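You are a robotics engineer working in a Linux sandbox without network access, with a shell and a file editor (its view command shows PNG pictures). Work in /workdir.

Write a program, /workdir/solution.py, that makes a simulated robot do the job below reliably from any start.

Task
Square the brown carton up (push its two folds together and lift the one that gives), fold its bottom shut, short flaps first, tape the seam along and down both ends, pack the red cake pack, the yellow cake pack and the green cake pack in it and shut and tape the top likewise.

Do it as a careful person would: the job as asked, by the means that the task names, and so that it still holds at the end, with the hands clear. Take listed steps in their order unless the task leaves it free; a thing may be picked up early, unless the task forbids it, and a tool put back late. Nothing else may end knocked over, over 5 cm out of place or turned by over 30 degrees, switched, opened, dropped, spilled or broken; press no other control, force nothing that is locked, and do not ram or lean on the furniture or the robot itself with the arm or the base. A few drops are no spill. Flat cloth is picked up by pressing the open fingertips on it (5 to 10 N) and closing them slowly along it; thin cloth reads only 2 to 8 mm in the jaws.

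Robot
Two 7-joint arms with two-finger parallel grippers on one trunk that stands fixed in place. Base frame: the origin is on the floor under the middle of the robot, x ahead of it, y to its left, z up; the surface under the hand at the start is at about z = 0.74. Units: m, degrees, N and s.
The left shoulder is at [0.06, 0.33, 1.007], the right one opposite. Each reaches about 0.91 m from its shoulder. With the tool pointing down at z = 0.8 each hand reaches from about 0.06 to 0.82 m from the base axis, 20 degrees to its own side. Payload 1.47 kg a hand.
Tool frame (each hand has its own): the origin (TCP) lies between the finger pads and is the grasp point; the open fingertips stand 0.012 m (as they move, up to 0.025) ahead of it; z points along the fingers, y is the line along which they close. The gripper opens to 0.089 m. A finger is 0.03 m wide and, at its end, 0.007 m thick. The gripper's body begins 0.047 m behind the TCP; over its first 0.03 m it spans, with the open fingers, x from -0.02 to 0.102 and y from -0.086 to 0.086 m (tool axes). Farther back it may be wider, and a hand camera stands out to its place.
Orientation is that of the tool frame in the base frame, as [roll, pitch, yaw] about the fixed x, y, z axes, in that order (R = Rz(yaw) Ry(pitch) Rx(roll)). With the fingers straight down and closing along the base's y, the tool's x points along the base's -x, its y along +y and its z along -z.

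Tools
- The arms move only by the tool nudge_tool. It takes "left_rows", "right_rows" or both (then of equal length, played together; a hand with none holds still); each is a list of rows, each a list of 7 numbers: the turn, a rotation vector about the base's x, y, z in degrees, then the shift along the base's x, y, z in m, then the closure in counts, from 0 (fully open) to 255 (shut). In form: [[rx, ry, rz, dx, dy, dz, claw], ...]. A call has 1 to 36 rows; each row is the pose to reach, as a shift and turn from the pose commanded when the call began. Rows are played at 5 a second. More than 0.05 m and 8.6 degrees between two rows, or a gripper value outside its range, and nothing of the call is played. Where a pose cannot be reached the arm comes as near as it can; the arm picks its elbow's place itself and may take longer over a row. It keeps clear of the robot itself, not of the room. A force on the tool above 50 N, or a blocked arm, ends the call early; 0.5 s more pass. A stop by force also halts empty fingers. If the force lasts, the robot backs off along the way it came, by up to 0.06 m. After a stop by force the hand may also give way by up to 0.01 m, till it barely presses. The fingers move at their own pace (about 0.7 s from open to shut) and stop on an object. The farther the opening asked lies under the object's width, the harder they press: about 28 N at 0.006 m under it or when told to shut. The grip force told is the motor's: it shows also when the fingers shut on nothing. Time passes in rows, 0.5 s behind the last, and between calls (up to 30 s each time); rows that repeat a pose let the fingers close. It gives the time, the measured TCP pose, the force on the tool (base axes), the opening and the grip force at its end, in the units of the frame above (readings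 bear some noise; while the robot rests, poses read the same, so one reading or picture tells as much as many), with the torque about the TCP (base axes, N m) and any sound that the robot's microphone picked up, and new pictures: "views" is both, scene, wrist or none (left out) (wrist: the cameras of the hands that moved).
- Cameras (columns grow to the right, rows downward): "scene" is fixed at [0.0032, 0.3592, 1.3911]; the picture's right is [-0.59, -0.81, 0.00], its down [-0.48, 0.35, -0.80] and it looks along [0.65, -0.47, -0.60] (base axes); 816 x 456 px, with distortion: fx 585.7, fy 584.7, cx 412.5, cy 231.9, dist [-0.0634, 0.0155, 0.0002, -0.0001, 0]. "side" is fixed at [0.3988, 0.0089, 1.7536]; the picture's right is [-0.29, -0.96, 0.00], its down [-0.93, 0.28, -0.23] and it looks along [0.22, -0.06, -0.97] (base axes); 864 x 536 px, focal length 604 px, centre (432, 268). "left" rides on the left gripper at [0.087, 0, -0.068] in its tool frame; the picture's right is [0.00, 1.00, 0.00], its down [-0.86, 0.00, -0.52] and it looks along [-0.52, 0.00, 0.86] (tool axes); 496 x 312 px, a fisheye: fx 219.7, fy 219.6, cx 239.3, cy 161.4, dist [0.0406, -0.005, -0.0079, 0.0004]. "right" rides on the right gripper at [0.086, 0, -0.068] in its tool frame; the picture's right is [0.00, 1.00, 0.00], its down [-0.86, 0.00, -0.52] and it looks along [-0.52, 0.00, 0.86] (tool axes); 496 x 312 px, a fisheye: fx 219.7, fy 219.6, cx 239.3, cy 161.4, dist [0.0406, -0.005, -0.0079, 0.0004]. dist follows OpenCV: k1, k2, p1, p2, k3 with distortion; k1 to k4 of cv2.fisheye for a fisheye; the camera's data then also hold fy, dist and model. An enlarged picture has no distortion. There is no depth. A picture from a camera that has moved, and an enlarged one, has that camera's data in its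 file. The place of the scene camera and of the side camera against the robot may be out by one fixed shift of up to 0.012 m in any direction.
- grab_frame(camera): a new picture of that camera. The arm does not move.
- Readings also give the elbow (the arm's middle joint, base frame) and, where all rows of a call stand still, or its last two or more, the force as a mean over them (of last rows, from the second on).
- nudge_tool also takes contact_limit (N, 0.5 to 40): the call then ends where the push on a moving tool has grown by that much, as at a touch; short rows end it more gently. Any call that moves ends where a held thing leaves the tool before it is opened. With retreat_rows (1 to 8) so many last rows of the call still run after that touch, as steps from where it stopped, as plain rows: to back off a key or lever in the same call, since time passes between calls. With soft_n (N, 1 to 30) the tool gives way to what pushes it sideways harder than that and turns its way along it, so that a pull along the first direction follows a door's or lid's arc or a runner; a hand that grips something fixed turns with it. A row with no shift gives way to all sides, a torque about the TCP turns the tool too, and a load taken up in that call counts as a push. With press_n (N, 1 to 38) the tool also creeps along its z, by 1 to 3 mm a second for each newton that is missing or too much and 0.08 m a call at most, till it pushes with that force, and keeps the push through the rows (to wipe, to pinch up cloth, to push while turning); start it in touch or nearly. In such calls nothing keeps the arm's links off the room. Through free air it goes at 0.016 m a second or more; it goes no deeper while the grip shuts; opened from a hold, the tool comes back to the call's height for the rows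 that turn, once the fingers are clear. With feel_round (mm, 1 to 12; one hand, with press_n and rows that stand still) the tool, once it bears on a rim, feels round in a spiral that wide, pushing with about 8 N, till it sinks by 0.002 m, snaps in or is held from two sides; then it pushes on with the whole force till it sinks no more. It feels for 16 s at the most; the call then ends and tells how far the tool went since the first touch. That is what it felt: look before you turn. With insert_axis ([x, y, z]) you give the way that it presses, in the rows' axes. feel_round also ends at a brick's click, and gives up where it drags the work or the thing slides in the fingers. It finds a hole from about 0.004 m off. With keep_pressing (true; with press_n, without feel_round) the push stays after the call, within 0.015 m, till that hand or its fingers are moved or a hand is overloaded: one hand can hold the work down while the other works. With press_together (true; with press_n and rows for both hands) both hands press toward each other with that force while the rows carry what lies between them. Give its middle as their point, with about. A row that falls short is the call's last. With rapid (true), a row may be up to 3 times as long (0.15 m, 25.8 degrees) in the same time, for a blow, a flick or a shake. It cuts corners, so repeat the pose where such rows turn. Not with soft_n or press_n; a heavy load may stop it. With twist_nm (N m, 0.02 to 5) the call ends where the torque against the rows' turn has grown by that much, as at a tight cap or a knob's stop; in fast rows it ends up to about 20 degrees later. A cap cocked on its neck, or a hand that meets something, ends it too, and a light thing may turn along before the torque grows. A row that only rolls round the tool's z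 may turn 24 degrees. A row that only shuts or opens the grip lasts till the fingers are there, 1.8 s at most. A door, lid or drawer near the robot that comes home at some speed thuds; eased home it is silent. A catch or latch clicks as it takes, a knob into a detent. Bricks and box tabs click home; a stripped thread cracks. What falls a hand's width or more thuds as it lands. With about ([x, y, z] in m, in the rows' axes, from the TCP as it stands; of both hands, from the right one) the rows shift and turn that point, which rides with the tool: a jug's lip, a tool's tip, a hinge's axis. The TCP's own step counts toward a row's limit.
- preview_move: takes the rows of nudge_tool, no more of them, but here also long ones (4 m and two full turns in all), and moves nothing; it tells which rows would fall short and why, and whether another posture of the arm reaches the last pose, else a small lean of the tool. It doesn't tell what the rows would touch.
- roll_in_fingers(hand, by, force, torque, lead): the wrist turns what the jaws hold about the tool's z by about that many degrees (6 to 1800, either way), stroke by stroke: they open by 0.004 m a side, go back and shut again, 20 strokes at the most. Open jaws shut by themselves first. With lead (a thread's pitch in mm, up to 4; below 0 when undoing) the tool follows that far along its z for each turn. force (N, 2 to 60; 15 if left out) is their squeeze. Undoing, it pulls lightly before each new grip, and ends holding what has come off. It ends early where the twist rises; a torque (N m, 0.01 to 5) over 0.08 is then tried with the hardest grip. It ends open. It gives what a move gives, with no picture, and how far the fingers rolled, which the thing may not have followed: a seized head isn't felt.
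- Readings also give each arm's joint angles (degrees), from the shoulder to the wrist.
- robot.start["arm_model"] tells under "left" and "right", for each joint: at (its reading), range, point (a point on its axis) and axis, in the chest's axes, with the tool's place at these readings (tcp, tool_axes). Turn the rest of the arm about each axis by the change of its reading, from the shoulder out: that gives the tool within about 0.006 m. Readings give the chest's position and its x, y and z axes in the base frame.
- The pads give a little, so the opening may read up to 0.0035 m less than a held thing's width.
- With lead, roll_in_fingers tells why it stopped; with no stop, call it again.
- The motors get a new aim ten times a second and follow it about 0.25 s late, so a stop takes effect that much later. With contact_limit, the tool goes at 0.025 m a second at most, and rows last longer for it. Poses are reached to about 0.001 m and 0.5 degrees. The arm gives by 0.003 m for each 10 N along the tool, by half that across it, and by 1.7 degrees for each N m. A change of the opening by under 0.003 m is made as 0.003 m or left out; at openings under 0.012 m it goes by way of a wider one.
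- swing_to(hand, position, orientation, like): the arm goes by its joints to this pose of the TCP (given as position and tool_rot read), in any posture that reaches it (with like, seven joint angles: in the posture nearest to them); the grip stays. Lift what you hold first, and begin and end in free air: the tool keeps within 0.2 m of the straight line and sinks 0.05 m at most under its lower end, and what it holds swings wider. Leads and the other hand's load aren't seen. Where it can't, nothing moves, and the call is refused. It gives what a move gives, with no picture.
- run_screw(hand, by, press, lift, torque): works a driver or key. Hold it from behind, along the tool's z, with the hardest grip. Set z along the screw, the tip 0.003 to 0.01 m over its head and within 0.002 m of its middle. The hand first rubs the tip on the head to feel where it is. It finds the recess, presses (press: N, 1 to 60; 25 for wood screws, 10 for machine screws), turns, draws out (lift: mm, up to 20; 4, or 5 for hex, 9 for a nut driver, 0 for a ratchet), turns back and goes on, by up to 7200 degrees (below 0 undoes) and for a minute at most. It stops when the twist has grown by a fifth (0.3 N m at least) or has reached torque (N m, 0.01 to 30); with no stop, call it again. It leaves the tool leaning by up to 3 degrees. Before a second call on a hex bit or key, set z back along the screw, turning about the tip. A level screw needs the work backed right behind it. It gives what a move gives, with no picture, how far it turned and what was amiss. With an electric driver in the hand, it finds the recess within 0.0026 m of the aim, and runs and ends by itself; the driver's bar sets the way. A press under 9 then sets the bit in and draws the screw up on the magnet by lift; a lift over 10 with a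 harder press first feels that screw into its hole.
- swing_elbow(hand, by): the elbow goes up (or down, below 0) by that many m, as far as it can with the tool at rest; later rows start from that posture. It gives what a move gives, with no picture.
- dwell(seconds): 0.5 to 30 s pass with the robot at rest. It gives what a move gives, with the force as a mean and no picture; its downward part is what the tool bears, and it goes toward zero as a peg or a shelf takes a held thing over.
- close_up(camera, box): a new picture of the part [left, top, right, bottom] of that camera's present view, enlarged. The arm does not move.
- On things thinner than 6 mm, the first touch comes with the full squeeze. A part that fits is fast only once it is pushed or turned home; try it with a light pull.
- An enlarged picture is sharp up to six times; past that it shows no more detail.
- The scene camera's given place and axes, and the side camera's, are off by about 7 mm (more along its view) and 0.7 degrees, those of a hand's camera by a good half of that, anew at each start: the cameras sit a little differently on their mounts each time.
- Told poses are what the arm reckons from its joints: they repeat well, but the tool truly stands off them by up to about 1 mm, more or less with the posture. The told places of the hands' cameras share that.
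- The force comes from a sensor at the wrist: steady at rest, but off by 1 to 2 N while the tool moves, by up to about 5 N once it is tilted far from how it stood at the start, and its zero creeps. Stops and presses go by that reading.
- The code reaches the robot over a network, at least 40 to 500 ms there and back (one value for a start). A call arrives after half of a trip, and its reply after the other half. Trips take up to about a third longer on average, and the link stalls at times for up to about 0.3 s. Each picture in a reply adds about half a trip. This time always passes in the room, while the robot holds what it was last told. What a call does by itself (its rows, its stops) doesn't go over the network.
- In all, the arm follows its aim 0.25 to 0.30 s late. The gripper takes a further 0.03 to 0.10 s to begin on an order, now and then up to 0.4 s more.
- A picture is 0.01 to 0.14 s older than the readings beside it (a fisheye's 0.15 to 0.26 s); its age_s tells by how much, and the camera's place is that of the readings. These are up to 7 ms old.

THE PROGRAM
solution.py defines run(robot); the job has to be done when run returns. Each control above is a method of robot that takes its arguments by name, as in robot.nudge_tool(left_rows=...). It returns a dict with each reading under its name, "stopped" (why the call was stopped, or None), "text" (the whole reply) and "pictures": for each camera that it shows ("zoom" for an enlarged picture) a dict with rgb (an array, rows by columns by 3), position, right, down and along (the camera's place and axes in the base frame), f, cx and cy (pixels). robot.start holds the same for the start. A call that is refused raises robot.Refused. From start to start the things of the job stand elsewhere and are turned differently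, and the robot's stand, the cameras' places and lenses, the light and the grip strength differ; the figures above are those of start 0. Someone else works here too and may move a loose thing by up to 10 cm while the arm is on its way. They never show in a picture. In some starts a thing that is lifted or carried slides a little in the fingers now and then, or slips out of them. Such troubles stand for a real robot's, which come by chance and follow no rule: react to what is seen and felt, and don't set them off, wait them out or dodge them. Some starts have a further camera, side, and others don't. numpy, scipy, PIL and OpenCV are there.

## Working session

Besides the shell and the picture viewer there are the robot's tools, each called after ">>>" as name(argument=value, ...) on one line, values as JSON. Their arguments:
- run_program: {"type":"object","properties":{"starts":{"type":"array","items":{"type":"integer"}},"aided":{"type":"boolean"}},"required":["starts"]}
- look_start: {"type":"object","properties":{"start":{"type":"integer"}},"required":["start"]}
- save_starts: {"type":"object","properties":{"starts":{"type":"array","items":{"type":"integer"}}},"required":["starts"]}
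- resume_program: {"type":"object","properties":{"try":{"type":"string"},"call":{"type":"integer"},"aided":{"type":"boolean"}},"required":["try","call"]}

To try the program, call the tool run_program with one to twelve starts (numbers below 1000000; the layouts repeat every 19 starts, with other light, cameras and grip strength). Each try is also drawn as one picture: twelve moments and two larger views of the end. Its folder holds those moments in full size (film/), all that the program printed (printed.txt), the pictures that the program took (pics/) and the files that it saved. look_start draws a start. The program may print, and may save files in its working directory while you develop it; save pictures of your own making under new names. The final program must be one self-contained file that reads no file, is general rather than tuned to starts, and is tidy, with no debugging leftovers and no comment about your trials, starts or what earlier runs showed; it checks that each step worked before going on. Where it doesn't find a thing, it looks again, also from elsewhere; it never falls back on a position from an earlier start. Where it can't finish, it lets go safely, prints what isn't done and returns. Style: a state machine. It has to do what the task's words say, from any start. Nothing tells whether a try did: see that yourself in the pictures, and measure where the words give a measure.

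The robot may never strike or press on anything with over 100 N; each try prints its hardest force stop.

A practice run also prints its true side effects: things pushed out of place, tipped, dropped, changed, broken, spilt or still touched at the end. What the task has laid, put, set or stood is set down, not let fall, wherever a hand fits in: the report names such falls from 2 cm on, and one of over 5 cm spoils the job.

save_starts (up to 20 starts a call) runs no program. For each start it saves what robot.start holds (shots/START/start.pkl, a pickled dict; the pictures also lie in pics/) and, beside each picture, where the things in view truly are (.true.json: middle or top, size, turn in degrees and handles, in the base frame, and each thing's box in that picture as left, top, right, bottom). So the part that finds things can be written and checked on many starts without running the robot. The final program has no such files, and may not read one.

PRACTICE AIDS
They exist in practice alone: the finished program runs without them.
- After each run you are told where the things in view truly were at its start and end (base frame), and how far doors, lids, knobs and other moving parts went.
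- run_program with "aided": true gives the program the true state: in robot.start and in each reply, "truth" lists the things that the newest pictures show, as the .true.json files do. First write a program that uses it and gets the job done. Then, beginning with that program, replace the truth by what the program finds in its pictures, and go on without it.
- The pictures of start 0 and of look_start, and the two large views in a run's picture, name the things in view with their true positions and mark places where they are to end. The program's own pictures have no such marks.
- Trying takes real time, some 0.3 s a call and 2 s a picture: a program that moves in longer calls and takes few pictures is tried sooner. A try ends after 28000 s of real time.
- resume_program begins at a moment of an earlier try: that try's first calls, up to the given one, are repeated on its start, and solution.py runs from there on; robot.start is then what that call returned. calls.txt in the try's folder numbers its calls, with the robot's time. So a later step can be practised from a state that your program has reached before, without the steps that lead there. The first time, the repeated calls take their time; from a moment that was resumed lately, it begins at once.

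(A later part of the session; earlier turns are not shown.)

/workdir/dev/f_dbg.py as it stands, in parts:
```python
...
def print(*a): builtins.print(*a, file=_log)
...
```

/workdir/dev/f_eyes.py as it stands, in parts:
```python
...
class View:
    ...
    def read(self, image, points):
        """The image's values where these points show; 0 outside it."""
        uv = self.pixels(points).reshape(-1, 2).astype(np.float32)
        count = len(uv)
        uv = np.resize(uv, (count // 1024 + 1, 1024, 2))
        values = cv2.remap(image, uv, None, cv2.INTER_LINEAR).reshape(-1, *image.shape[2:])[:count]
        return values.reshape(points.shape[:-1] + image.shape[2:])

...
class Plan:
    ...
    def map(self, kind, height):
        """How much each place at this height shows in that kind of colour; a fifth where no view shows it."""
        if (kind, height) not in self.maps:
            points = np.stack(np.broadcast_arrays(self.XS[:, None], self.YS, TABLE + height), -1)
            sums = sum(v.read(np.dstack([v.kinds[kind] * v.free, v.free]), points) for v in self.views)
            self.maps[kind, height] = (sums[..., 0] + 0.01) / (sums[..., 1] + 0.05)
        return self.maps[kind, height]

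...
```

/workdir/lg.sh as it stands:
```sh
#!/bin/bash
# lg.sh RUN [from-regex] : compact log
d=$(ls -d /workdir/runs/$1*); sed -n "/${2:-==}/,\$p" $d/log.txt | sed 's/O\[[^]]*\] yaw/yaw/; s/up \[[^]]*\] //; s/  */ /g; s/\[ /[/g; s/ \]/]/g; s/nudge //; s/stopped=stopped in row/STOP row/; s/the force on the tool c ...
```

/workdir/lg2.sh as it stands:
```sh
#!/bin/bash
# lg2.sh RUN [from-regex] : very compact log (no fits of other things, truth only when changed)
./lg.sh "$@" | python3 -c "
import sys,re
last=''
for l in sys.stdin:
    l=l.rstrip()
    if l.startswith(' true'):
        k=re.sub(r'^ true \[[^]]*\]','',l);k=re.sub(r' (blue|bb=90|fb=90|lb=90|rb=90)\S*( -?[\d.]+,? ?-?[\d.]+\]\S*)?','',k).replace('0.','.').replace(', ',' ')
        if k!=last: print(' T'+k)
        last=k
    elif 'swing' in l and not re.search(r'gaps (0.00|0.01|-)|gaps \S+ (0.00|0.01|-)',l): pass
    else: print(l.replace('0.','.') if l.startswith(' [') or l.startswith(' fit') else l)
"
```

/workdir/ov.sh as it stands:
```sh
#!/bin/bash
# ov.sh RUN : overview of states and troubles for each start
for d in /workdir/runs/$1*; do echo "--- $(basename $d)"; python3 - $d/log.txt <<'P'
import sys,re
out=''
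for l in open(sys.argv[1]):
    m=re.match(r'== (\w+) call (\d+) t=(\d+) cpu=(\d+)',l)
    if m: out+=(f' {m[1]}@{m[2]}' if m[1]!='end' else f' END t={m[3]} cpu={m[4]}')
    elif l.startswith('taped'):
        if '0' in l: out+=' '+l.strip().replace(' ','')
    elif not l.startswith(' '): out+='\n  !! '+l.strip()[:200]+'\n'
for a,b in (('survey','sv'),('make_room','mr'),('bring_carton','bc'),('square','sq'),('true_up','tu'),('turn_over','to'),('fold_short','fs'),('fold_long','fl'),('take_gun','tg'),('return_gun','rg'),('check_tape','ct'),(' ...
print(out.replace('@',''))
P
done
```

```bash
cd /workdir; ./ov.sh 050
```

```text
--- 050_start10
 sv0 mr30 mr46 bc46 bc63 bc76 bc88 sq88 tu115 tu135 to143 fs164 fl187 tg221 tape247
  !! tape: the right hand did not meet what it was to press on
 recover311 ts323 ts348 ct358 taped[111111111111100111] tg363 tape381
  !! tape: the right hand did not meet what it was to press on
 recover409 ts421 ct433 taped[111111111111100111] tg438 tape455
  !! tape: the right hand did not meet what it was to press on
 recover479 ts491 ts515 tg524 tape540
  !! tape: the right hand did not meet what it was to press on

  !! Not done: shutting and taping its bottom, packing the red pack, packing the yellow pack, packing the green pack, shutting and taping its top
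 END t=920 cpu=163
--- 050_start11
 sv0 mr30 mr46 bc46 bc62 sq62 tu93 tu114 to120 fs142 fl164 tg200 tape226
  !! tape: the right hand did not meet what it was to press on
 recover286 ts297 ts323 ct333 taped[111111111111100111] tg338 tape358
  !! tape: the right hand did not meet what it was to press on
 recover427 ts439 ts466 ct475 taped[111111111111100111] tg480 tape499
  !! tape: the right hand did not meet what it was to press on
 recover523 ts533 ct544 taped[111111111111100111]
  !! Not done: the tape is not seen to stick all along its way
 to549 to577 sf595 sf621 sf638 cp648 pack653 cp682 pp689 cp702 pack711 cp740 pp746 cp761 pack771 cp795 fs802 fl819 tg860 tape884
  !! tape: the right hand did not meet what it was to press on
 recover905 ts918 ts946 tg959 tape979
  !! tape: the right hand did not meet what it was to press on
 recover1004 ts1014 tg1026 tape1046
  !! tape: the carton has moved
 recover1060 ts1071 tg1081 tape1101
  !! tape: the right hand did not meet what it was to press on

  !! Not done: shutting and taping its top
 END t=1862 cpu=288
--- 050_start12
 sv0 mr30 mr47 bc47
  !! bring_carton: the carton has moved
 recover50 ts50 mr58 bc58 sq58 tu83
  !! true_up: the carton has moved
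 recover97 ts97 tu103 tu120 to126 fs144 fl166 tg199 tape225 rg295 ct307 to317 to347 sf365 sf388 cp396 pack403 cp434 pp441 cp454 pack463 cp486 pp493 cp509 pack520 cp547 fs554 fl573
  !! fold_long: the right arm cannot swing there
 recover599 ts600 ts626 fl636 tg665 tape690 rg753 ct767
  !! The carton is packed, and taped at both ends.
 END t=1338 cpu=170
--- 050_start13
 sv0 mr31 mr52 bc52 bc73 bc87 sq87 tu112 tu134 to140 fs158 fl180 tg216 tape239 rg300 ct316 to329 to362 sf383 sf407 cp418 pack427 cp458 pp466 cp479 pack488 cp511 pp520 cp534 pack544 pack564 cp587 fs595 fl612
  !! fold_long: stopped (right hand): the force on the tool passed its limit at 104 N (the readings are from after the stop); the commanded pose is now the measured one
 recover638 ts639 ts663 fl674
  !! fold_long: the right arm cannot swing there
 recover694 ts695 fl705
  !! fold_long: the right arm cannot swing there
 recover723 ts724 fl735 tg762 tape784 rg846 ct863
  !! The carton is packed, and taped at both ends.
 END t=1405 cpu=190
--- 050_start14
 sv0 mr31 bc31 bc52 sq52 tu83 tu107 to113 fs132 fl154 tg193 tape216 rg278 ct294 to308 to337 sf358 sf380 cp388 pack393 cp419 pp426 cp439 pack448 cp471 pp478 cp492 pack502 pack521 pack542 cp565 fs573 fl589 tg625 tape648
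  !! tape: the left arm has no clear way for the next move
 recover650 ts658 tg668 tape684
  !! tape: the left arm has no clear way for the next move
 recover686 ts694 tg701 tape720
  !! tape: the left arm has no clear way for the next move
 recover722 ts730 tg739 tape755
  !! tape: the left arm has no clear way for the next move

  !! Not done: shutting and taping its top
 END t=1556 cpu=186
--- 050_start15
 sv0 mr31 mr46 bc46 bc63 sq63 tu93 tu115 to120 fs139 fl161 tg198 tape223 rg296 ct313 to325 to355 sf374 sf395 cp407 pack412 cp441 pp448 cp462 pack471 cp494 pp500 cp516 pack528 pack547 cp571 fs578 fl594
  !! fold_long: the right arm cannot swing there
 recover622 ts623 ts647 fl658
  !! fold_long: the right hand did not meet what it was to press on
 recover682 ts683 fl691
  !! fold_long: stopped (right hand): the force on the tool passed its limit at 72 N (the readings are from after the stop); the commanded pose is now the measured one
 recover710 ts711 fl718 tg743 tape768
  !! tape: the right hand did not meet what it was to press on
 recover826 ts839 ct849 taped[111111111111101111] tg855 tape875
  !! tape: the right hand did not meet what it was to press on
 recover942 ts954 ct964 taped[111111111111101111] tg970 tape988
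  !! tape: the right hand did not meet what it was to press on
 recover1015 ts1027 ts1057 ct1068 taped[111111111111101111]
  !! Not done: the tape is not seen to stick all along its way

  !! The carton is packed, and taped at both ends.
 END t=1799 cpu=241
--- 050_start16
 sv0 mr30 bc30 bc49 bc65 sq65 tu96 tu116 to122 fs144 fl166 tg200
  !! take_gun: the gun has no clear way along the seam
 recover212 ts212 tg217 tape235
  !! tape: the right hand did not meet what it was to press on
 recover299 ts312 ct321 taped[111111111111100111] tg326 tape344 rg412 ct425 to434 to465 sf485 sf508 cp516 pack521 cp549 pp556 cp570 pack580 cp603 pp610 cp625 pack638 cp662 fs669 fl687
  !! fold_long: the right hand did not meet what it was to press on
 recover721 ts722 fl733 tg762 tape784 rg850 ct867
  !! The carton is packed, and taped at both ends.
 END t=1633 cpu=191
--- 050_start17
 sv0 mr31 bc31 bc50 bc67 sq67 tu98 tu118 to124 fs145 fl165 tg198 tape221
  !! tape: stopped (right hand): the held thing left the tool; the commanded pose is now the measured one
 recover234 find_gun235 fetch_gun253
  !! fetch_gun: the tape gun lies out of reach
 recover253 find_gun253 fetch_gun267
  !! fetch_gun: the tape gun lies out of reach
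 recover267 find_gun268 fetch_gun284
  !! fetch_gun: the tape gun lies out of reach
 recover284 find_gun285 fetch_gun301
  !! fetch_gun: the tape gun lies out of reach

  !! Not done: shutting and taping its bottom, packing the red pack, packing the yellow pack, packing the green pack, shutting and taping its top, seeing to what has slipped
 END t=499 cpu=77
--- 050_start18
 sv0 mr30 mr49 mr64 mr81 bc81 bc100 sq100 tu125 tu148 to154 fs173 fl195 tg238 tape261 rg345 ct361
  !! check_tape: the carton is not seen shut
 recover373 ts373 tg378 tape398
  !! tape: the left arm has no clear way for the next move
 recover400 ts409 tg418 tape434
  !! tape: the left arm has no clear way for the next move
 recover436 ts445 tg452 tape470
  !! tape: the left arm has no clear way for the next move
 recover472 ts482 tg491 tape507
  !! tape: the left arm has no clear way for the next move

  !! Not done: shutting and taping its bottom, packing the red pack, packing the yellow pack, packing the green pack, shutting and taping its top
 END t=958 cpu=157
--- 050_start7
 sv0 mr31 bc31 bc53 bc70 sq70 tu101 tu124 to130 fs148 fl169 tg208 tape231 rg293 ct307 to320 to350 sf370 sf394 cp403 pack408 cp432 pp439 cp453 pack463
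  !! pack: the fingers do not go down round the yellow pack
 recover474 ts475 sf483 cp488 pack494
  !! pack: the fingers do not go down round the yellow pack
 recover505 ts506 sf513 cp516 pack521
  !! pack: the fingers do not go down round the yellow pack
 recover532 ts533 sf541 cp544 pack549
  !! pack: the fingers do not go down round the yellow pack

  !! Not done: packing the yellow pack, packing the green pack, shutting and taping its top
 END t=996 cpu=150
--- 050_start8
 sv0 mr30 mr46 mr61 bc61 bc77 sq77 tu102
  !! true_up: the carton has moved
 recover114 ts114 tu131
  !! true_up: the carton has moved
 recover145 ts145 tu152 to157
  !! turn_over: the left arm has no clear way for the next move
 recover157 ts157 tu160 to163
  !! turn_over: the left arm has no clear way for the next move
 recover163 ts163 tu166 to169
  !! turn_over: the left arm has no clear way for the next move
 recover169 ts169 tu172 to175
  !! turn_over: the left arm has no clear way for the next move

  !! Not done: shutting and taping its bottom, packing the red pack, packing the yellow pack, packing the green pack, shutting and taping its top
 END t=313 cpu=97
--- 050_start9
 sv0 mr30 bc30 bc50 sq50 tu80 tu101 to107 fs129 fl152 tg186 tape208 rg275 ct292 to305 to335 sf355 sf378 cp385 pack390 cp414 pp421 cp435 pack445 cp469 pp476 cp491 pack503 cp529 fs536 fl554
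  !! fold_long: the carton has moved
 recover571 ts573 ts599 fl610
  !! fold_long: the right hand did not meet what it was to press on
 recover641 ts642 fl651
  !! fold_long: the right arm cannot swing there
 recover671 ts672 fl682 tg709 tape731 rg797 ct814
  !! The carton is packed, and taped at both ends.
 END t=1312 cpu=175
```

```bash
cd /workdir && ./lg2.sh 050_start10 "== tape" | sed -n 1,75p | cut -c1-200
```

```text
== tape call 247 t=398 cpu=64
 T C[.457 -.119 .866] yaw -71.3 tilt .0 th 88.5 bb=53 bt=2 fb=53 ft=2 lb=88 rb=88 red[.407 .201 .759]-178 yellow[.392 .105 .759]-88 green[.648 .099 .759]130
 feel [0. 0. 0.] q0.00/0
 plan left (0.06, -55, 50, 180) [0.4 1.5 1.5 1.5] [-31. 58. 79. 91. -7. 70. -86.]
 plan left (0.06, 45, 1) [1.5 1.5 1.5 1.5] [54. 10. -29. 105. -126. -44. -78.]
 fit Carton[.46 -.125][-72.6 94.2 86.9 87.4 54.5 53.6] q.73/90
 T C[.457 -.119 .866] yaw -71.2 tilt .0 th 88.5 bb=53 bt=2 fb=53 ft=2 lb=88 rb=88 red[.407 .201 .759]-178 yellow[.392 .105 .759]-88 green[.648 .099 .759]130
 feel [-0. 0.001 -0.74] q0.58/81
 [265] t=424 L[.432 -.048 .944] F[.5 -1.3 6.] w.0568 g0
 [266] t=426 L[.432 -.048 .94] F[.8 -1.8 8.8] w.0560 g0
 [267] t=427 L[.432 -.048 .939] F[-.7 -.1 17.3] w.0575 g4
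 [268] t=427 L[.432 -.048 .939] F[-1. .4 19.9] w.0580 g4
 [269] t=429 R[.502 -.261 1.078] F[.1 -.1 -4.] w.0220 g21
 [270] t=430 R[.5 -.257 1.079] F[.7 -1.4 -3.6] w.0220 g21
 [271] t=430 R[.499 -.253 1.079] F[.9 -3. -3.7] w.0220 g22
 [272] t=431 R[.498 -.249 1.079] F[1.6 -4.9 -3.2] w.0220 g21
 [273] t=432 R[.497 -.247 1.079] F[1.9 -5.5 -3.6] w.0225 g21
 [274] t=433 R[.497 -.246 1.079] F[1.8 -5.8 -3.7] w.0227 g21
 [275] t=435 R[.497 -.245 1.125] F[1.1 -5.3 -4.3] w.0227 g21 heard=rip
 [276] t=436 R[.496 -.243 1.125] F[1.6 -6. -3.2] w.0232 g21
 [277] t=438 R[.495 -.241 1.149] F[.2 .1 -3.9] w.0220 g21
 [278] t=439 R[.495 -.241 1.146] F[.2 . -3.8] w.0220 g21
 [279] t=440 R[.495 -.24 1.144] F[. .2 -3.9] w.0220 g21
 [280] t=441 R[.495 -.241 1.143] F[. .1 -3.9] w.0220 g21
 [281] t=441 R[.495 -.241 1.141] F[.1 .3 -3.8] w.0220 g21
 [282] t=442 R[.495 -.241 1.141] F[.3 -.4 2.3] w.0220 g21 heard=rip
 [283] t=445 R[.474 -.182 1.142] F[.3 -.4 3.8] w.0220 g20 heard=rip
 [284] t=447 R[.453 -.121 1.139] F[. -.2 3.5] w.0220 g21 heard=rip, rip
 [285] t=449 L[.427 -.035 .955] F[-.2 .1 .] w.0555 g0 STOP row 4 (left hand): the held thing left the tool
 [286] t=450 L[.425 -.028 .976] F[-.6 -.2 -.2] w.0555 g0
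 [287] swing left [46. 8. -24. 12. -114. -39. -97.] -> [47. -5. -26. 121. -131. -43. -82.] 1.3s gaps -.002 .092
 [294] t=462 L[.508 -.027 .981] F[-.2 .3 .4] w.0100 g0
 [295] t=463 L[.496 -.03 .945] F[-.2 .6 .4] w.0100 g0
 [296] t=464 L[.496 -.03 .942] F[-.2 2.1 5.6] w.0100 g0
 [297] t=465 L[.496 -.03 .942] F[-2.1 5.9 16.2] w.0105 g0
 [298] t=466 L[.496 -.03 .942] F[-1.8 5.5 21.1] w.0107 g2
 [299] t=467 R[.453 -.121 1.14] F[.2 .8 .2] w.0220 g21
 [300] t=468 R[.453 -.121 1.14] F[.2 1.3 2.9] w.0220 g20
 [301] t=471 R[.427 -.044 1.129] F[.3 . 3.] w.0220 g21 heard=rip, rip
 [302] t=474 R[.398 .038 1.111] F[.3 -.4 2.2] w.0220 g21 heard=rip, rip
 [303] t=477 R[.374 .108 1.09] F[.2 . 2.6] w.0220 g21 heard=rip
 [304] t=479 R[.368 .13 1.077] F[. .5 -3.9] w.0220 g20
 [305] t=480 R[.369 .125 1.077] F[. .3 -4.1] w.0220 g21
 [306] t=481 R[.37 .121 1.078] F[-.2 .6 -4.2] w.0220 g21
 [307] t=482 R[.371 .118 1.078] F[-1. 2.8 -3.7] w.0220 g21
 [308] t=482 R[.371 .116 1.079] F[-1.1 4.1 -3.8] w.0225 g21 heard=rip
 [309] t=483 R[.372 .114 1.078] F[-1.4 5. -3.4] w.0225 g20
 [310] t=484 R[.373 .112 1.078] F[-1.6 5.5 -3.4] w.0227 g21
 [311] t=485 R[.374 .11 1.078] F[-1.5 5.4 -3.4] w.0232 g21
tape: the right hand did not meet what it was to press on
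== recover call 311 t=485 cpu=66
 [312] t=488 L[.503 -.021 1.036] F[. .5 .4] w.0100 g0 R[.364 .111 1.209] F[. .5 -4.2] w.0220 g21 heard=snap
 T C[.48 -.121 .866] yaw -61.1 tilt .1 th 88.3 bt=1 ft=1 red[.407 .201 .759]-178 yellow[.392 .105 .759]-88 green[.648 .099 .759]130
 feel [-0. 0.001 -0.74] q0.58/81
 [320] t=501 R[.522 -.517 .785] F[-.1 .2 -3.8] w.0220 g21
 [321] t=503 R[.522 -.517 .768] F[-.1 .3 -2.9] w.0220 g21 STOP row 7 (right hand): touch
 [322] t=504 R[.523 -.517 .769] F[. .2 .2] w.0467 g0
 [323] t=506 R[.523 -.517 .869] F[.1 .3 .4] w.0467 g0
== take_stock call 323 t=506 cpu=69
 [325] t=509 L[.34 -.052 1.128] F[-.6 -.4 -1.] w.0887 g0
 [329] t=516 R[.456 -.253 1.128] F[-.1 .1 .3] w.0885 g0
 fit green[.645 .098 -49.078] q.76/75
 fit Gun[.592 -.484][7.382 . . .] q.82/94
 fit Carton[.48 -.123][-6.6 92. 89.7 84.2 92.6 93.1] q.88/320
 plan left (63, -20, 1) [1.1 1.5 1.5 1.5] [-73. 17. 105. 144. 29. 28. -49.]
 plan right (55, 20, -1) [1.3 1.5 1.5 1.5] [130. -25. -135. 114. 26. 58. 32.]
 [336] t=532 L[.398 .036 .886] F[-.2 .1 .1] w.0587 g0
 [339] t=536 R[.56 -.278 .882] F[.1 .1 .2] w.0595 g0
 fit Carton[.48 -.123][-62.8 91.1 89.7 84.2 92.6 93.1] q.80/114
 [343] t=539 L[.414 .008 .885] F[-.3 . -.4] w.0587 g0 R[.545 -.249 .882] F[.2 -.1 .] w.0595 g0
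 [344] t=540 L[.42 -.006 .884] F[-5.9 6.5 1.4] w.0600 g2 R[.54 -.24 .883] F[5.5 -6. -.3] w.0605 g1
 [345] t=543 L[.425 .007 .892] F[-4.4 7.7 -.5] w.0595 g2 R[.497 -.246 .892] F[4.5 -7.6 -.1] w.0605 g2
 [346] t=544 L[.425 .007 .884] F[-3.8 6.5 2.6] w.0600 g2 R[.497 -.247 .884] F[4.5 -7.3 1.] w.0605 g2
 [347] t=545 L[.422 .021 .884] F[-.4 -.3 -.1] w.0587 g0 R[.498 -.257 .881] F[.1 -.1 .3] w.0595 g0
 [348] t=546 L[.411 .053 .894] F[-.3 . -.1] w.0587 g0 R[.508 -.288 .892] F[-.1 .1 .3] w.0595 g0
```

```bash
cd /workdir && cat > dev/s1.py <<'E'
import re,glob,sys
for d in sorted(glob.glob(f'/workdir/runs/{sys.argv[1]}*')):
    txt=open(d+'/log.txt').read()
    for seg in re.split(r'(?m)^== ',txt):
        if not seg.startswith('tape'): continue
        L=seg.split('\n');opts=re.findall(r'plan left (\([^)]*\))',seg)
        out=[];prev=None
        rows=[(m[1],m[2],m[3]) for l in L if (m:=re.search(r'nudge t=\d+ ([LR])\[([^]]*)\] F\[([^]]*)\]',l))]
        for a,b in zip(rows,rows[1:]):
            if a[0]=='L' and b[0]=='R': out.append('('+','.join(a[2].split())+')')
        print(d[-7:],L[0].split()[2],opts[:1],*out[:2],'FAIL' if 'did not meet' in seg else [l[:50] for l in L if l.startswith('tape:')], 'nR',sum(r[0]=='R' for r in rows))
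E
python3 dev/s1.py 050; python3 dev/s1.py 048
```

```text
start10 247 ['(0.06, -55, 50, 180)'] (-1.,0.4,19.9) (-1.8,5.5,21.1) FAIL nR 29
start10 381 ['(0.06, -40, 50, 180)'] (-1.,1.1,18.2) FAIL nR 9
start10 455 ['(0.06, -55, 50, 0)'] (-2.5,2.8,19.4) FAIL nR 8
start10 540 ['(0.06, -55, 50, 0)'] (-3.5,4.8,20.3) (-0.4,-0.5,-0.3) FAIL nR 12
start11 226 ['(0.06, -55, 50, 180)'] (0.9,-0.4,22.5) (-1.2,4.1,23.5) FAIL nR 33
start11 358 ['(0.06, -40, 50, 180)'] (-1.,6.3,25.2) (-1.1,4.4,24.3) FAIL nR 39
start11 499 ['(0.06, -55, 50, 180)'] (-3.1,5.4,24.2) FAIL nR 8
start11 884 ['(0.06, -55, 50, 180)'] (-0.1,2.6,25.3) FAIL nR 7
start11 979 ['(0.06, -55, 50, 180)'] (-0.7,1.3,24.1) FAIL nR 8
start11 1046 ['(0.06, -40, 50, 180)'] ['tape: the carton has moved'] nR 0
start11 1101 ['(0.06, -55, 50, 180)'] (-1.,4.3,27.9) (0.1,1.,3.6) FAIL nR 12
start12 225 ['(0.06, -55, 50, 180)'] (-1.9,1.9,20.7) (-3.6,6.2,22.2) [] nR 35
start12 690 ['(0.06, -55, 50, 180)'] (-1.5,2.6,18.4) (-3.8,7.3,20.7) [] nR 31
start13 239 ['(0.06, -40, 50, 180)'] (-1.4,2.2,19.4) (-3.2,6.6,20.6) [] nR 33
start13 784 ['(0.06, -40, 50, 180)'] (-1.6,0.5,21.1) (-5.5,5.9,19.5) [] nR 31
start14 216 ['(0.06, -40, 50, 180)'] (-2.4,3.2,20.5) (-2.,2.6,18.1) [] nR 32
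start14 648 [] ['tape: the left arm has no clear way for the next m'] nR 0
start14 684 [] ['tape: the left arm has no clear way for the next m'] nR 0
start14 720 [] ['tape: the left arm has no clear way for the next m'] nR 0
start14 755 [] ['tape: the left arm has no clear way for the next m'] nR 6
start15 223 ['(0.06, -55, 50, 180)'] (-1.7,1.5,19.7) (-2.4,5.4,19.8) [] nR 41
start15 768 ['(0.06, -40, 50, 180)'] (-2.6,1.,18.8) (-4.3,6.9,22.4) FAIL nR 29
start15 875 ['(0.06, -40, 50, 180)'] (-0.9,2.3,20.1) (-3.9,5.3,23.1) FAIL nR 36
start15 988 ['(0.06, -40, 50, 180)'] (-1.3,2.7,21.8) FAIL nR 9
start16 235 ['(0.06, -55, 50, 180)'] (-1.1,1.7,20.5) (-1.5,4.9,18.6) FAIL nR 32
start16 344 ['(0.06, -55, 50, 180)'] (-3.1,4.2,20.6) (-1.9,4.1,19.) [] nR 34
start16 784 ['(0.06, -55, 50, 180)'] (-2.4,2.8,19.9) (-1.7,4.5,18.6) [] nR 34
start17 221 ['(0.06, -55, 50, 180)'] ['tape: stopped (right hand): the held thing left th'] nR 0
start18 261 ['(0.06, -40, 50, 180)'] (-1.6,1.1,19.7) (-2.8,4.1,18.5) [] nR 52
start18 398 [] ['tape: the left arm has no clear way for the next m'] nR 0
start18 434 [] ['tape: the left arm has no clear way for the next m'] nR 0
start18 470 [] ['tape: the left arm has no clear way for the next m'] nR 0
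start18 507 [] ['tape: the left arm has no clear way for the next m'] nR 6
_start7 231 ['(0.06, -40, 50, 180)'] (-2.4,2.2,18.7) (-2.3,5.,19.5) [] nR 35
_start9 208 ['(0.06, -55, 50, 180)'] (-1.7,1.9,19.7) (-3.5,6.6,21.2) [] nR 38
_start9 731 ['(0.06, -55, 50, 180)'] (-0.9,1.4,20.6) (-3.9,5.5,20.) [] nR 33
_start1 211 ['(0.06, -55, 50, 180)'] (-1.8,0.4,20.9) (-2.9,3.7,20.4) [] nR 31
_start1 715 ['(0.06, -55, 50, 0)'] (-0.7,-0.4,18.6) (-6.8,6.1,22.3) [] nR 34
_start2 207 ['(0.06, -55, 50, 180)'] (-1.2,1.9,19.2) (-2.2,6.9,20.1) [] nR 32
_start2 663 ['(0.06, -55, 50, 180)'] ['tape: the right arm cannot swing there'] nR 0
_start2 754 ['(0.06, -40, 50, 180)'] (-2.8,2.3,21.1) (-3.8,7.2,20.7) [] nR 28
_start3 181 ['(0.06, -55, 50, 180)'] (-5.1,8.7,23.9) (-4.1,7.,21.3) [] nR 31
_start3 638 ['(0.06, -55, 50, 180)'] (-1.1,0.7,17.8) (-3.4,6.4,21.1) [] nR 31
_start4 212 ['(0.06, -40, 50, 180)'] ['tape: stopped (right hand): the held thing left th'] nR 0
_start5 189 ['(0.06, -55, 50, 180)'] ['tape: stopped (right hand): the held thing left th'] nR 0
_start6 204 ['(0.06, -40, 50, 180)'] (-1.1,0.8,18.5) (-1.7,4.8,17.9) [] nR 32
_start6 643 ['(0.06, -40, 50, 180)'] (-2.2,3.1,19.5) (-3.9,5.3,19.) [] nR 28
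```

```bash
cd /workdir && ./lg2.sh 050_start13 "== fold_long call 612" | sed -n 1,32p | cut -c1-230; grep -h "refused" runs/050*/log.txt | cut -c1-200 | sort | uniq -c
```

```text
== fold_long call 612 t=992 cpu=130
 [614] t=994 L[.606 -.002 1.048] F[.1 -.3 -.1] w.0884 g0
 [616] t=999 R[.605 -.27 1.048] F[-.7 -.4 -.6] w.0888 g0
 T C[.605 -.136 .787] yaw -78.1 tilt .0 th 88.1 bt=-28 ft=-19 lt=67 rt=68 red[.632 -.208 .766]-166 yellow[.589 -.06 .766]-166 green[.605 -.135 .766]12
 fit Gun[.675 -.567][-2.643 . . .] q.76/94
 fit Carton[.604 -.132][-78.4 87.5 64.8 65.3 -28.5 -17.9] q.88/326
 plan left (40, 30, -0.02) [1.3 1.5 1.5 1.5] [9. 22. 48. 118. -90. 34. -54.]
 plan right (8, 0, 1, 0.045) [0.5 1.5 1.5 1.5] [32. 33. -24. 78. 22. 73. -7.]
 plan right (0, 30, 0) [0.5 1.5 0.3 1.5] [-6. 63. 40. 46. -5. 76. 4.]
 [624] swing left [-1. -2. 52. 131. -65. 2. -7.] -> [9. 22. 48. 118. -9. 34. -54.] 1.4s gaps .002 .155
 [625] t=1012 L[.452 -.14 .914] F[. -.4 -.2] w.0000 g21
 T C[.609 -.138 .787] yaw -77.1 tilt .0 th 88.1 bt=-28 ft=-19 lt=67 rt=68 red[.637 -.21 .766]-165 yellow[.592 -.063 .766]-165 green[.608 -.137 .766]13
 fit Carton[.609 -.136][-77. 88.5 64.1 64.3 -27.4 -19.2] q.93/242
 [631] t=1020 R[.65 -.129 .833] F[-.2 -1.9 3.9] w.0892 g0
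 [632] t=1025 L[.566 -.119 .868] F[-3.3 -1.7 4.5] w.0000 g20
 [633] t=1027 R[.652 -.144 .946] F[-.7 -.2 -.5] w.0888 g0
 [634] t=1028 L[.567 -.118 .865] F[-2.6 -2. 5.2] w.0000 g20
 [635] t=1029 L[.567 -.118 .863] F[-2.7 -2.1 5.] w.0000 g20
 [636] t=1030 L[.567 -.118 .862] F[-2.7 -.6 7.6] w.0000 g20
 [637] t=1030 L[.567 -.118 .862] F[-3.1 -.1 8.2] w.0000 g20
 [638] swing right [31. 32. -22. 78. 21. 72. -7.] -> [6. 66. 8. 77. 15. 5. -1.] 1.4s gaps -.162 .035 GOT [22. 44. -12. 77. 18. 66. -4.]
fold_long: stopped (right hand): the force on the tool passed its limit at 104 N (the readings are from after the stop)
== recover call 638 t=1032 cpu=134
 [639] t=1035 L[.557 -.114 1.] F[. -.1 .] w.0000 g20 R[.665 -.153 .992] F[-.7 -.2 -.7] w.0888 g0
== take_stock call 639 t=1035 cpu=134
 [644] t=1043 L[.489 -.069 1.048] F[-.1 -.3 -.2] w.0888 g0
 T C[.61 -.137 .787] yaw -76.9 tilt .1 th 88.1 bt=49 ft=-19 lt=86 rt=89 red[.638 -.209 .766]-165 yellow[.592 -.062 .766]-165 green[.609 -.136 .766]13
 fit Gun[.674 -.565][-2.758 . . .] q.88/61
 fit Carton[.608 -.134][-77. 87.8 86. 88.2 49. -19.] q.85/346
 plan left (55, -20, 1) [1.1 1.2 1.5 1.5] [-27. 52. 53. 105. 1. 38. -58.]
 plan right (55, 20, -1) [1.1 1.5 1.5 1.4] [20. 42. -38. 100. 72. 70. 17.]
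 [651] t=1058 L[.575 .037 .803] F[-.1 -.1 .] w.0595 g0
     20       refused swing_to right: it found no way there; nothing moved
```

```bash
cd /workdir && cat > dev/s2.py <<'E'
# carton's true place at the first view of each state; prints changes
import re,glob,sys,numpy as np
for d in sorted(glob.glob(f'/workdir/runs/{sys.argv[1]}*')):
    last=None;out=[];st='';lastst=''
    for l in open(d+'/log.txt'):
        if l.startswith('== '): st=''.join(w[0] for w in l.split()[1].split('_'))+l.split()[3]
        m=re.search(r'true .* C\[([^]]*)\] O.* yaw (\S+)',l)
        if m:
            c=np.array([*map(float,m[1].split()),float(m[2])])
            if last is not None and c[2]>.77 and abs(c[2]-last[2])<.005 and (np.hypot(*(c-last)[:2])>.006 or abs(c[3]-last[3])>2.5): out.append(f'{lastst}>{st if st!=lastst else ""}({1000*(c-last)[0]:.0f},{1000*(c-last)[1]:.0f},{(c-last)[3]:.0f})')
            last=c;lastst=st
    print(d[-7:],*out)
E
python3 dev/s2.py 050; python3 dev/s2.py 048
```

```text
start10 t247>r311(23,-2,10) ts323>ts348(-20,3,-11) t381>r409(-8,27,2) t455>r479(-8,25,0) ts491>ts515(17,-55,-2) t540>(-8,29,2)
start11 fs142>fl164(-4,5,3) fl164>tg200(-7,-2,0) t226>r286(23,-2,11) ts297>ts323(-12,4,-13) t358>r427(25,-3,12) ts439>ts466(-24,3,-12) t499>r523(-9,33,3) sf595>sf621(-50,-12,1) pp689>cp702(6,-3,-3) t884>r905(-8,20,-2) ts918>ts946(53,4,3) t979>r1004(-10,21,-1) t1101>(-7,19,-1)
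start12 fl166>tg199(-8,-2,-0) sf365>sf388(73,18,0) ts600>ts626(-77,-19,2)
start13 sf383>sf407(73,16,-0) p427>cp458(-10,-3,-1) ts639>ts663(-68,13,4)
start14 fl154>tg193(9,3,1) sf358>sf380(13,4,2) fl589>tg625(8,8,-2)
start15 fl161>tg198(-6,-1,0) sf374>sf395(-50,-13,2) ts623>ts647(38,55,1) fl718>tg743(-20,1,4) t988>r1015(-10,26,-1) ts1027>ts1057(28,-25,-2)
start16 t235>r299(16,-1,7) sf485>sf508(-12,-2,2)
start17 tu98>tu118(-1,6,0) fl165>tg198(-17,-4,-0) t221>fg235(-5,17,1)
start18
_start7 sf370>sf394(12,4,3)
_start8
_start9 fl152>tg186(15,6,0) sf355>sf378(-11,-2,1) fl554>(-26,8,20) ts573>ts599(39,-6,-20)
_start1 fs126>fl150(2,-6,0) sf357>sf380(76,18,1) sf380>sf399(6,1,1) pp449>cp463(5,-6,-2) fl604>(9,-5,3) ts623>ts651(-96,-9,-2)
_start2 tu78>tu99(1,7,1) fl148>tg181(-6,-1,0) sf397>sf419(-54,-12,0) fl604>tg641(6,2,0) ts692>ts723(48,10,2)
_start3 fs103>fl123(7,-9,3) sf316>sf339(-52,-13,1) pp432>cp444(6,-2,-2) fl573>tg610(15,5,-1)
_start4 fl149>tg186(-7,0,0)
_start5
_start6 fs124>fl145(3,-6,-0) sf353>sf374(-8,-1,1)
```

```bash
cd /workdir && ./lg2.sh 050_start16 "== fold_long call 687" | sed -n 1,34p | cut -c1-200
```

```text
== fold_long call 687 t=1281 cpu=162
 [689] t=1285 R[.469 -.253 1.048] F[-.5 .4 -.2] w.0888 g0
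 [691] t=1288 L[.47 .015 1.048] F[.3 .3 -.5] w.0884 g0
 T C[.47 -.12 .787] yaw -73.3 tilt .0 th 88.6 bt=-20 ft=-29 lt=68 rt=68 red[.493 -.193 .766]-162 yellow[.447 -.047 .766]-162 green[.469 -.12 .766]17
 fit Gun[.576 -.481][-15.759 . . .] q.81/98
 fit Carton[.468 -.117][-73.7 87.8 65.2 65.3 -2.5 -28.7] q.87/338
 plan left (40, 40, -0.02) [1.2 1.5 1.5 1.5] [-13. 9. 81. 135. -94. 36. -32.]
 plan right (8, 8, 1, 0.045) [0.5 1.5 1.5 1.5] [71. 28. -61. 98. 32. 79. -15.]
 plan right (0, 0, 0) [0.6 1.5 1.5 1.5] [65. 38. -50. 90. 31. 66. -8.]
 [700] swing left [-4. 28. 119. 129. -82. 56. -55.] -> [-13. 9. 81. 135. -94. 36. -32.] 1.8s gaps .003 .016
 [701] t=1306 L[.322 -.132 .919] F[-.4 .1 -.2] w.0000 g21
 fit Carton[.47 -.119][-72.8 89.1 66.3 64.9 -19.4 -29.8] q.92/244
 [707] t=1315 R[.514 -.108 .831] F[1.4 -.5 4.1] w.0892 g0
 [708] t=1321 L[.428 -.101 .866] F[-3.2 -.8 3.8] w.0000 g21
 [709] t=1323 R[.533 -.119 .946] F[-.5 . .3] w.0888 g0
 [710] t=1324 L[.429 -.101 .863] F[-3.1 .6 4.5] w.0000 g21
 [711] t=1325 L[.429 -.102 .86] F[-2.7 1.1 6.3] w.0000 g21
 [712] t=1326 L[.429 -.102 .86] F[-3.9 2.5 9.2] w.0000 g20
 [714] swing right [83. -7. -78. 84. 26. 84. -14.] -> [65. 38. -5. 9. 31. 66. -8.] 1.9s gaps -.001 .089
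 [715] t=1337 R[.59 -.06 .893] F[-1.5 . 3.4] w.0100 g0
 [716] t=1341 R[.48 -.092 .859] F[-1.1 -.4 .9] w.0104 g0
 [717] t=1342 R[.481 -.092 .856] F[-.4 -.6 .6] w.0104 g0
 [718] t=1344 R[.481 -.092 .853] F[-.5 .3 1.5] w.0104 g0
 [719] t=1345 R[.481 -.092 .849] F[. -.6 2.1] w.0104 g0
 [720] t=1346 R[.481 -.092 .845] F[-.3 .2 1.9] w.0104 g0
 [721] t=1347 R[.481 -.093 .842] F[-.3 -.1 2.1] w.0104 g0
fold_long: the right hand did not meet what it was to press on
== recover call 721 t=1347 cpu=166
 [722] t=1350 L[.42 -.094 1.] F[-.3 .8 -.3] w.0000 g21 R[.481 -.093 .999] F[-.7 -.1 .7] w.0104 g0
== take_stock call 722 t=1350 cpu=166
 [726] t=1357 R[.469 -.255 1.048] F[-.8 .2 -.2] w.0888 g0
 [730] t=1363 L[.352 -.053 1.048] F[-.4 .6 -.2] w.0888 g0
 T C[.471 -.12 .787] yaw -73.4 tilt .1 th 88.6 bt=52 ft=-35 lt=86 rt=88 red[.494 -.193 .766]-162 yellow[.447 -.047 .766]-162 green[.47 -.12 .766]17
 fit Gun[.577 -.485][-13.257 . . .] q.91/75
```

```bash
cd /workdir && for r in "050_start13 383" "050_start11 595" "050_start16 485"; do set -- $r; ./lg2.sh $1 "== spread_flaps call $2" | sed -n 1,22p | sed '/== [cs].* call/{x;s/^/x/;/xx/{x;N;N;N;q};x}' | grep -v "fit [Gryg]" | sed 's/red\[.*//' | cut -c1-200; done
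```

```text
== spread_flaps call 383 t=604 cpu=75
 [386] t=610 R[.541 -.239 1.068] F[-.9 -.4 -1.] w.0888 g0
 [391] t=618 L[.425 -.086 1.048] F[.3 -.1 -.1] w.0888 g0
 T C[.542 -.152 .787] yaw -73.0 tilt .1 th 88.1 bt=1 ft=1 
 fit Carton[.541 -.148][-73.1 87.6 .2 .2 .6 1.1] q.90/265
 plan left (0, 0, 15, 0) [1.1 1.5 1.5 1.5] [87. 36. -56. 86. 42. 64. -139.]
 plan right (0, 0, 35, -45) [1. 1.5 1.4 1.5] [37. 29. -43. 89. 51. 87. 7.]
 [397] t=629 R[.598 -.159 .969] F[-1.5 -.9 -.9] w.0000 g19
 [401] t=634 L[.489 -.152 .973] F[-.1 . .] w.0000 g20
 fit Carton[.542 -.151][-72.9 88.3 -1.1 .6 1.4 .9] q.90/258
 [405] t=641 L[.421 -.173 .906] F[1.8 . 2.9] w.0000 g19 R[.666 -.137 .903] F[-5.9 -1.2 2.4] w.0000 g19
 [407] t=647 L[.489 -.152 .974] F[. . -.2] w.0000 g19 R[.597 -.159 .969] F[-1.4 -1. -1.2] w.0000 g19
== spread_flaps call 407 t=647 cpu=81
 [411] t=653 L[.427 -.084 1.048] F[.2 .1 .] w.0888 g0
 [415] t=658 R[.542 -.286 1.048] F[-1.1 -.5 -1.2] w.0888 g0
 T C[.615 -.136 .787] yaw -73.2 tilt .0 th 88.1 bt=-28 ft=-19 
== spread_flaps call 595 t=959 cpu=148
 [599] t=964 R[.461 -.22 1.068] F[.3 .5 .] w.0888 g0
 [600] swing left [-127. -55. 13. 102. -101. -84. -98.] -> [-118. -31. 11. 122. -122. -87. -102.] 1.5s gaps .003 .293
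 [606] t=975 L[.345 -.067 1.048] F[-.5 .7 1.2] w.0888 g0
 T C[.464 -.133 .787] yaw -73.3 tilt .1 th 87.6 
 fit Carton[.463 -.131][-73.2 87.2 .6 -.4 -.5 .3] q.82/268
 plan left (0, 0, 25, -45) [1.2 1.5 1.5 1.5] [-24. 35. 84. 115. -40. 42. -128.]
 plan right (0, 15, 15, -90) [1.1 1.5 1.5 1.5] [26. 6. -10. 109. 18. 66. 82.]
 [612] t=987 R[.524 -.131 .975] F[.6 .7 -.5] w.0000 g16
 [615] t=991 L[.408 -.132 .973] F[. .4 2.6] w.0000 g18
 fit Carton[.462 -.13][-73.5 87.4 .4 -.7 .5 -.2] q.85/150
 [619] t=998 L[.343 -.153 .906] F[4. .6 7.2] w.0000 g18 R[.592 -.11 .901] F[-2.6 -.1 1.7] w.0000 g16
 [621] t=1004 L[.408 -.132 .972] F[-.1 .5 2.5] w.0000 g18 R[.524 -.132 .975] F[.6 .6 -.6] w.0000 g16
== spread_flaps call 621 t=1004 cpu=155
 [623] t=1008 L[.348 -.067 1.049] F[-.7 .6 .9] w.0888 g0
 [625] t=1011 R[.464 -.222 1.068] F[.6 .2 -.1] w.0888 g0
 T C[.414 -.145 .787] yaw -72.4 tilt .0 th 87.6 bt=-18 ft=-30 
== spread_flaps call 485 t=893 cpu=109
 [489] t=899 R[.48 -.208 1.067] F[-.4 .3 -.1] w.0888 g0
 [495] t=909 L[.364 -.054 1.048] F[-.2 .5 .3] w.0888 g0
 T C[.482 -.121 .787] yaw -72.8 tilt .0 th 88.6 bt=1 
 fit Carton[.481 -.117][-73. 87.5 1.8 -1.6 -.1 2.2] q.89/277
 plan left (0, 15, 25, -45) [1.2 1.5 1.5 1.5] [-27. 42. 88. 114. -48. 46. -126.]
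 plan right (0, 0, 15, -90) [1. 1.5 1.5 1.5] [16. 10. 2. 105. 16. 66. 84.]
 [500] t=920 R[.541 -.119 .974] F[-.7 .2 .2] w.0000 g20
 [502] t=923 L[.427 -.117 .972] F[.4 .1 -.3] w.0000 g21
 fit Carton[.48 -.117][-73. 87.8 .4 -1.2 2. 1.3] q.86/173
 [506] t=930 L[.358 -.14 .906] F[4.7 -.1 3.4] w.0000 g21 R[.605 -.098 .901] F[-5. -.7 2.4] w.0000 g20
 [508] t=938 L[.427 -.118 .973] F[.1 .4 -.4] w.0000 g22 R[.541 -.118 .974] F[-.5 .7 -.2] w.0000 g20
== spread_flaps call 508 t=938 cpu=115
 [511] t=944 R[.482 -.207 1.068] F[-.6 . .4] w.0888 g0
 [513] t=947 L[.407 -.078 1.067] F[. .5 .2] w.0884 g0
 T C[.47 -.123 .787] yaw -71.2 tilt .1 th 88.6 bt=-20 ft=-29 
```

```bash
cd /workdir && ./lg2.sh 050_start11 "== tape call 884" | sed -n 1,24p | grep -v "fit [Gryg]" | sed 's/red\[.*//' | cut -c1-200;  ./lg2.sh 050_start10 "== tape call 381" | sed -n 1,24p | grep -v "fit [Gryg]" | sed 's/red\[.*//' | cut -c1-200; ./lg2.sh 050_start11 "== tape call 226" | sed -n '/2[67][0-9]\]\|28[0-9]\]/p' | tail -14
```

```text
== tape call 884 t=1465 cpu=222
 T C[.419 -.146 .787] yaw -74.8 tilt .0 th 87.6 bt=53 ft=53 lt=89 rt=89 
 feel [-0.002 -0.002 1.214] q0.73/77
 plan left (0.06, -55, 50, 180) [0.4 1.5 1.5 1.5] [-27. 63. 74. 97. -11. 61. -89.]
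 plan left (0.06, 45, 1) [1.5 0.7 1.5 1.5] [-45. 53. 91. 134. -78. 22. -158.]
 [891] swing right [76. -66. -10. 111. -44. 39. -111.] -> [66. -79. -59. 152. -79. 59. -149.] 1.8s gaps .012 .212 GOT [64. -76. -59. 153. -77. 55. -149.]
 T C[.419 -.146 .787] yaw -74.8 tilt .1 th 87.6 bt=53 ft=53 lt=89 rt=89 
 fit Carton[.419 -.145][-74.8 87.8 87. 87. 52.1 51.6] q.98/85
 T C[.419 -.146 .787] yaw -74.8 tilt .0 th 87.6 bt=53 ft=53 lt=89 rt=89 
 feel [-0.002 -0.002 1.214] q0.73/77
 [896] t=1481 L[.398 -.077 .864] F[.3 .3 11.5] w.0568 g1
 [897] t=1482 L[.398 -.077 .861] F[.8 .9 15.4] w.0572 g2
 [898] t=1483 L[.398 -.077 .86] F[-.1 2.6 25.3] w.0588 g5
 [899] t=1485 R[.46 -.292 1.001] F[.1 -.1 -4.7] w.0220 g22
 [900] t=1486 R[.458 -.286 1.] F[.2 -.4 -4.8] w.0220 g22
 [901] t=1487 R[.457 -.282 1.001] F[.8 -2.8 -4.5] w.0220 g21
 [902] t=1488 R[.456 -.277 1.001] F[1.5 -4.9 -4.1] w.0224 g22 heard=rip
 [903] t=1489 R[.455 -.271 1.001] F[2.4 -5.9 -4.1] w.0232 g23
 [904] t=1490 R[.454 -.268 1.001] F[2.6 -6. -4.4] w.0240 g22
 [905] t=1491 R[.453 -.264 1.001] F[2.6 -5.8 -4.3] w.0248 g22
tape: the right hand did not meet what it was to press on
== recover call 905 t=1491 cpu=224
 [906] t=1493 L[.398 -.077 .865] F[.6 1.2 9.5] w.0792 g0
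 [907] t=1497 L[.395 -.066 .966] F[.3 1. 3.6] w.0784 g0 R[.441 -.263 1.179] F[.3 .4 -4.9] w.0220 g22 heard=snap
== tape call 381 t=601 cpu=97
 T C[.46 -.118 .866] yaw -71.9 tilt .1 th 88.4 bt=1 ft=1 
 feel [0. 0. 0.] q0.00/0
 plan left (0.06, -40, 50, 180) [0.3 1.5 1.5 1.5] [-39. 46. 78. 106. 6. 53. -85.]
 plan left (0.06, 45, 1) [1.5 1.5 1.5 1.5] [-27. 54. 107. 106. 116. -50. 18.]
 T C[.46 -.118 .866] yaw -72.0 tilt .1 th 88.4 bt=1 ft=1 
 fit Carton[.462 -.122][-72.4 95.1 89.6 87.2 89.6 94.5] q.72/89
 T C[.46 -.118 .866] yaw -71.9 tilt .1 th 88.4 bt=1 ft=1 
 feel [0. 0.002 -0.203] q0.65/80
 [398] t=627 L[.435 -.045 .94] F[-.7 .2 -.2] w.0560 g0
 [399] t=629 L[.434 -.046 .94] F[.3 -.8 8.8] w.0553 g0
 [400] t=630 L[.434 -.047 .938] F[-1. 1.1 18.2] w.0580 g4
 [401] t=631 R[.503 -.261 1.077] F[.1 . -3.8] w.0220 g20
 [402] t=632 R[.501 -.256 1.078] F[.7 -1.9 -3.6] w.0220 g21
 [403] t=633 R[.5 -.251 1.077] F[1. -3.6 -3.4] w.0220 g20
 [404] t=634 R[.499 -.247 1.078] F[1.5 -5.6 -3.2] w.0225 g21
 [405] t=634 R[.498 -.244 1.078] F[1.7 -5.8 -3.1] w.0227 g21
 [406] t=635 R[.497 -.242 1.078] F[2.2 -5.9 -3.4] w.0232 g21
 [407] t=636 R[.496 -.24 1.077] F[2. -5.6 -3.8] w.0235 g21
 [408] t=637 R[.495 -.237 1.078] F[1.9 -5.8 -3.5] w.0245 g21
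 [409] t=638 R[.494 -.235 1.078] F[2. -6. -3.2] w.0248 g21
tape: the right hand did not meet what it was to press on
== recover call 409 t=638 cpu=100
 [410] t=640 L[.434 -.046 .94] F[-.8 -.3 -.7] w.0785 g0
 [277] t=455 R[.351 .116 1.078] F[. .3 -4.2] w.0220 g22
 [278] t=456 R[.353 .112 1.078] F[-.3 .2 -4.4] w.0220 g21
 [279] t=458 R[.354 .108 1.078] F[-.7 1.9 -4.1] w.0220 g22
 [280] t=459 R[.355 .106 1.079] F[-1.6 3.4 -4.] w.0220 g22
 [281] t=460 R[.356 .102 1.079] F[-1.3 4.9 -3.7] w.0224 g22 heard=rip
 [282] t=460 R[.357 .101 1.079] F[-1.5 5.2 -3.6] w.0224 g22
 [283] t=461 R[.357 .1 1.08] F[-1.8 5.3 -3.7] w.0228 g22
 [284] t=462 R[.357 .099 1.079] F[-2. 5.2 -3.9] w.0228 g22
 [285] t=463 R[.358 .098 1.08] F[-1.6 5.5 -3.4] w.0232 g22
 [286] t=464 R[.358 .097 1.08] F[-1.9 5.5 -3.3] w.0236 g21
 [287] t=467 L[.489 -.03 1.035] F[1.5 -.5 4.4] w.0104 g0 R[.348 .097 1.209] F[-.3 .1 -4.2] w.0220 g22 heard=snap
 fit yellow[.633 -.014 -73.279] q.90/47
 feel [-0.002 -0.003 1.269] q0.78/77
== end call 1136 t=1862 cpu=288 Carton[0.452 -0.099][-74.6 87.9 83.1 86.7 52.1 52.1] q0.98/278 red[0.433 -0.223 17.679] q0.82/50 yellow[0.403 -0.071 18.798] q0.60/43 green[0.416 -0.149 15.281] q0.62/40 Gun[0.629 -0.605][16.825 0. 0. 0.] q0.75/111 Leaflet[0.805 -0.252 -91.678] q0.70/660 [-0.004 -0.006 0.002 0.001 0.007 0.006] [-0.002 0.002 -0. -0. -0. 0.009] {'surveys': 1, 'slides': 1, 'drags': 1, 'shears': 1, ('strips', 0): 3, 'spreads': 2, ('pushes', 1): 1, ('pushes', 2): 1}
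```

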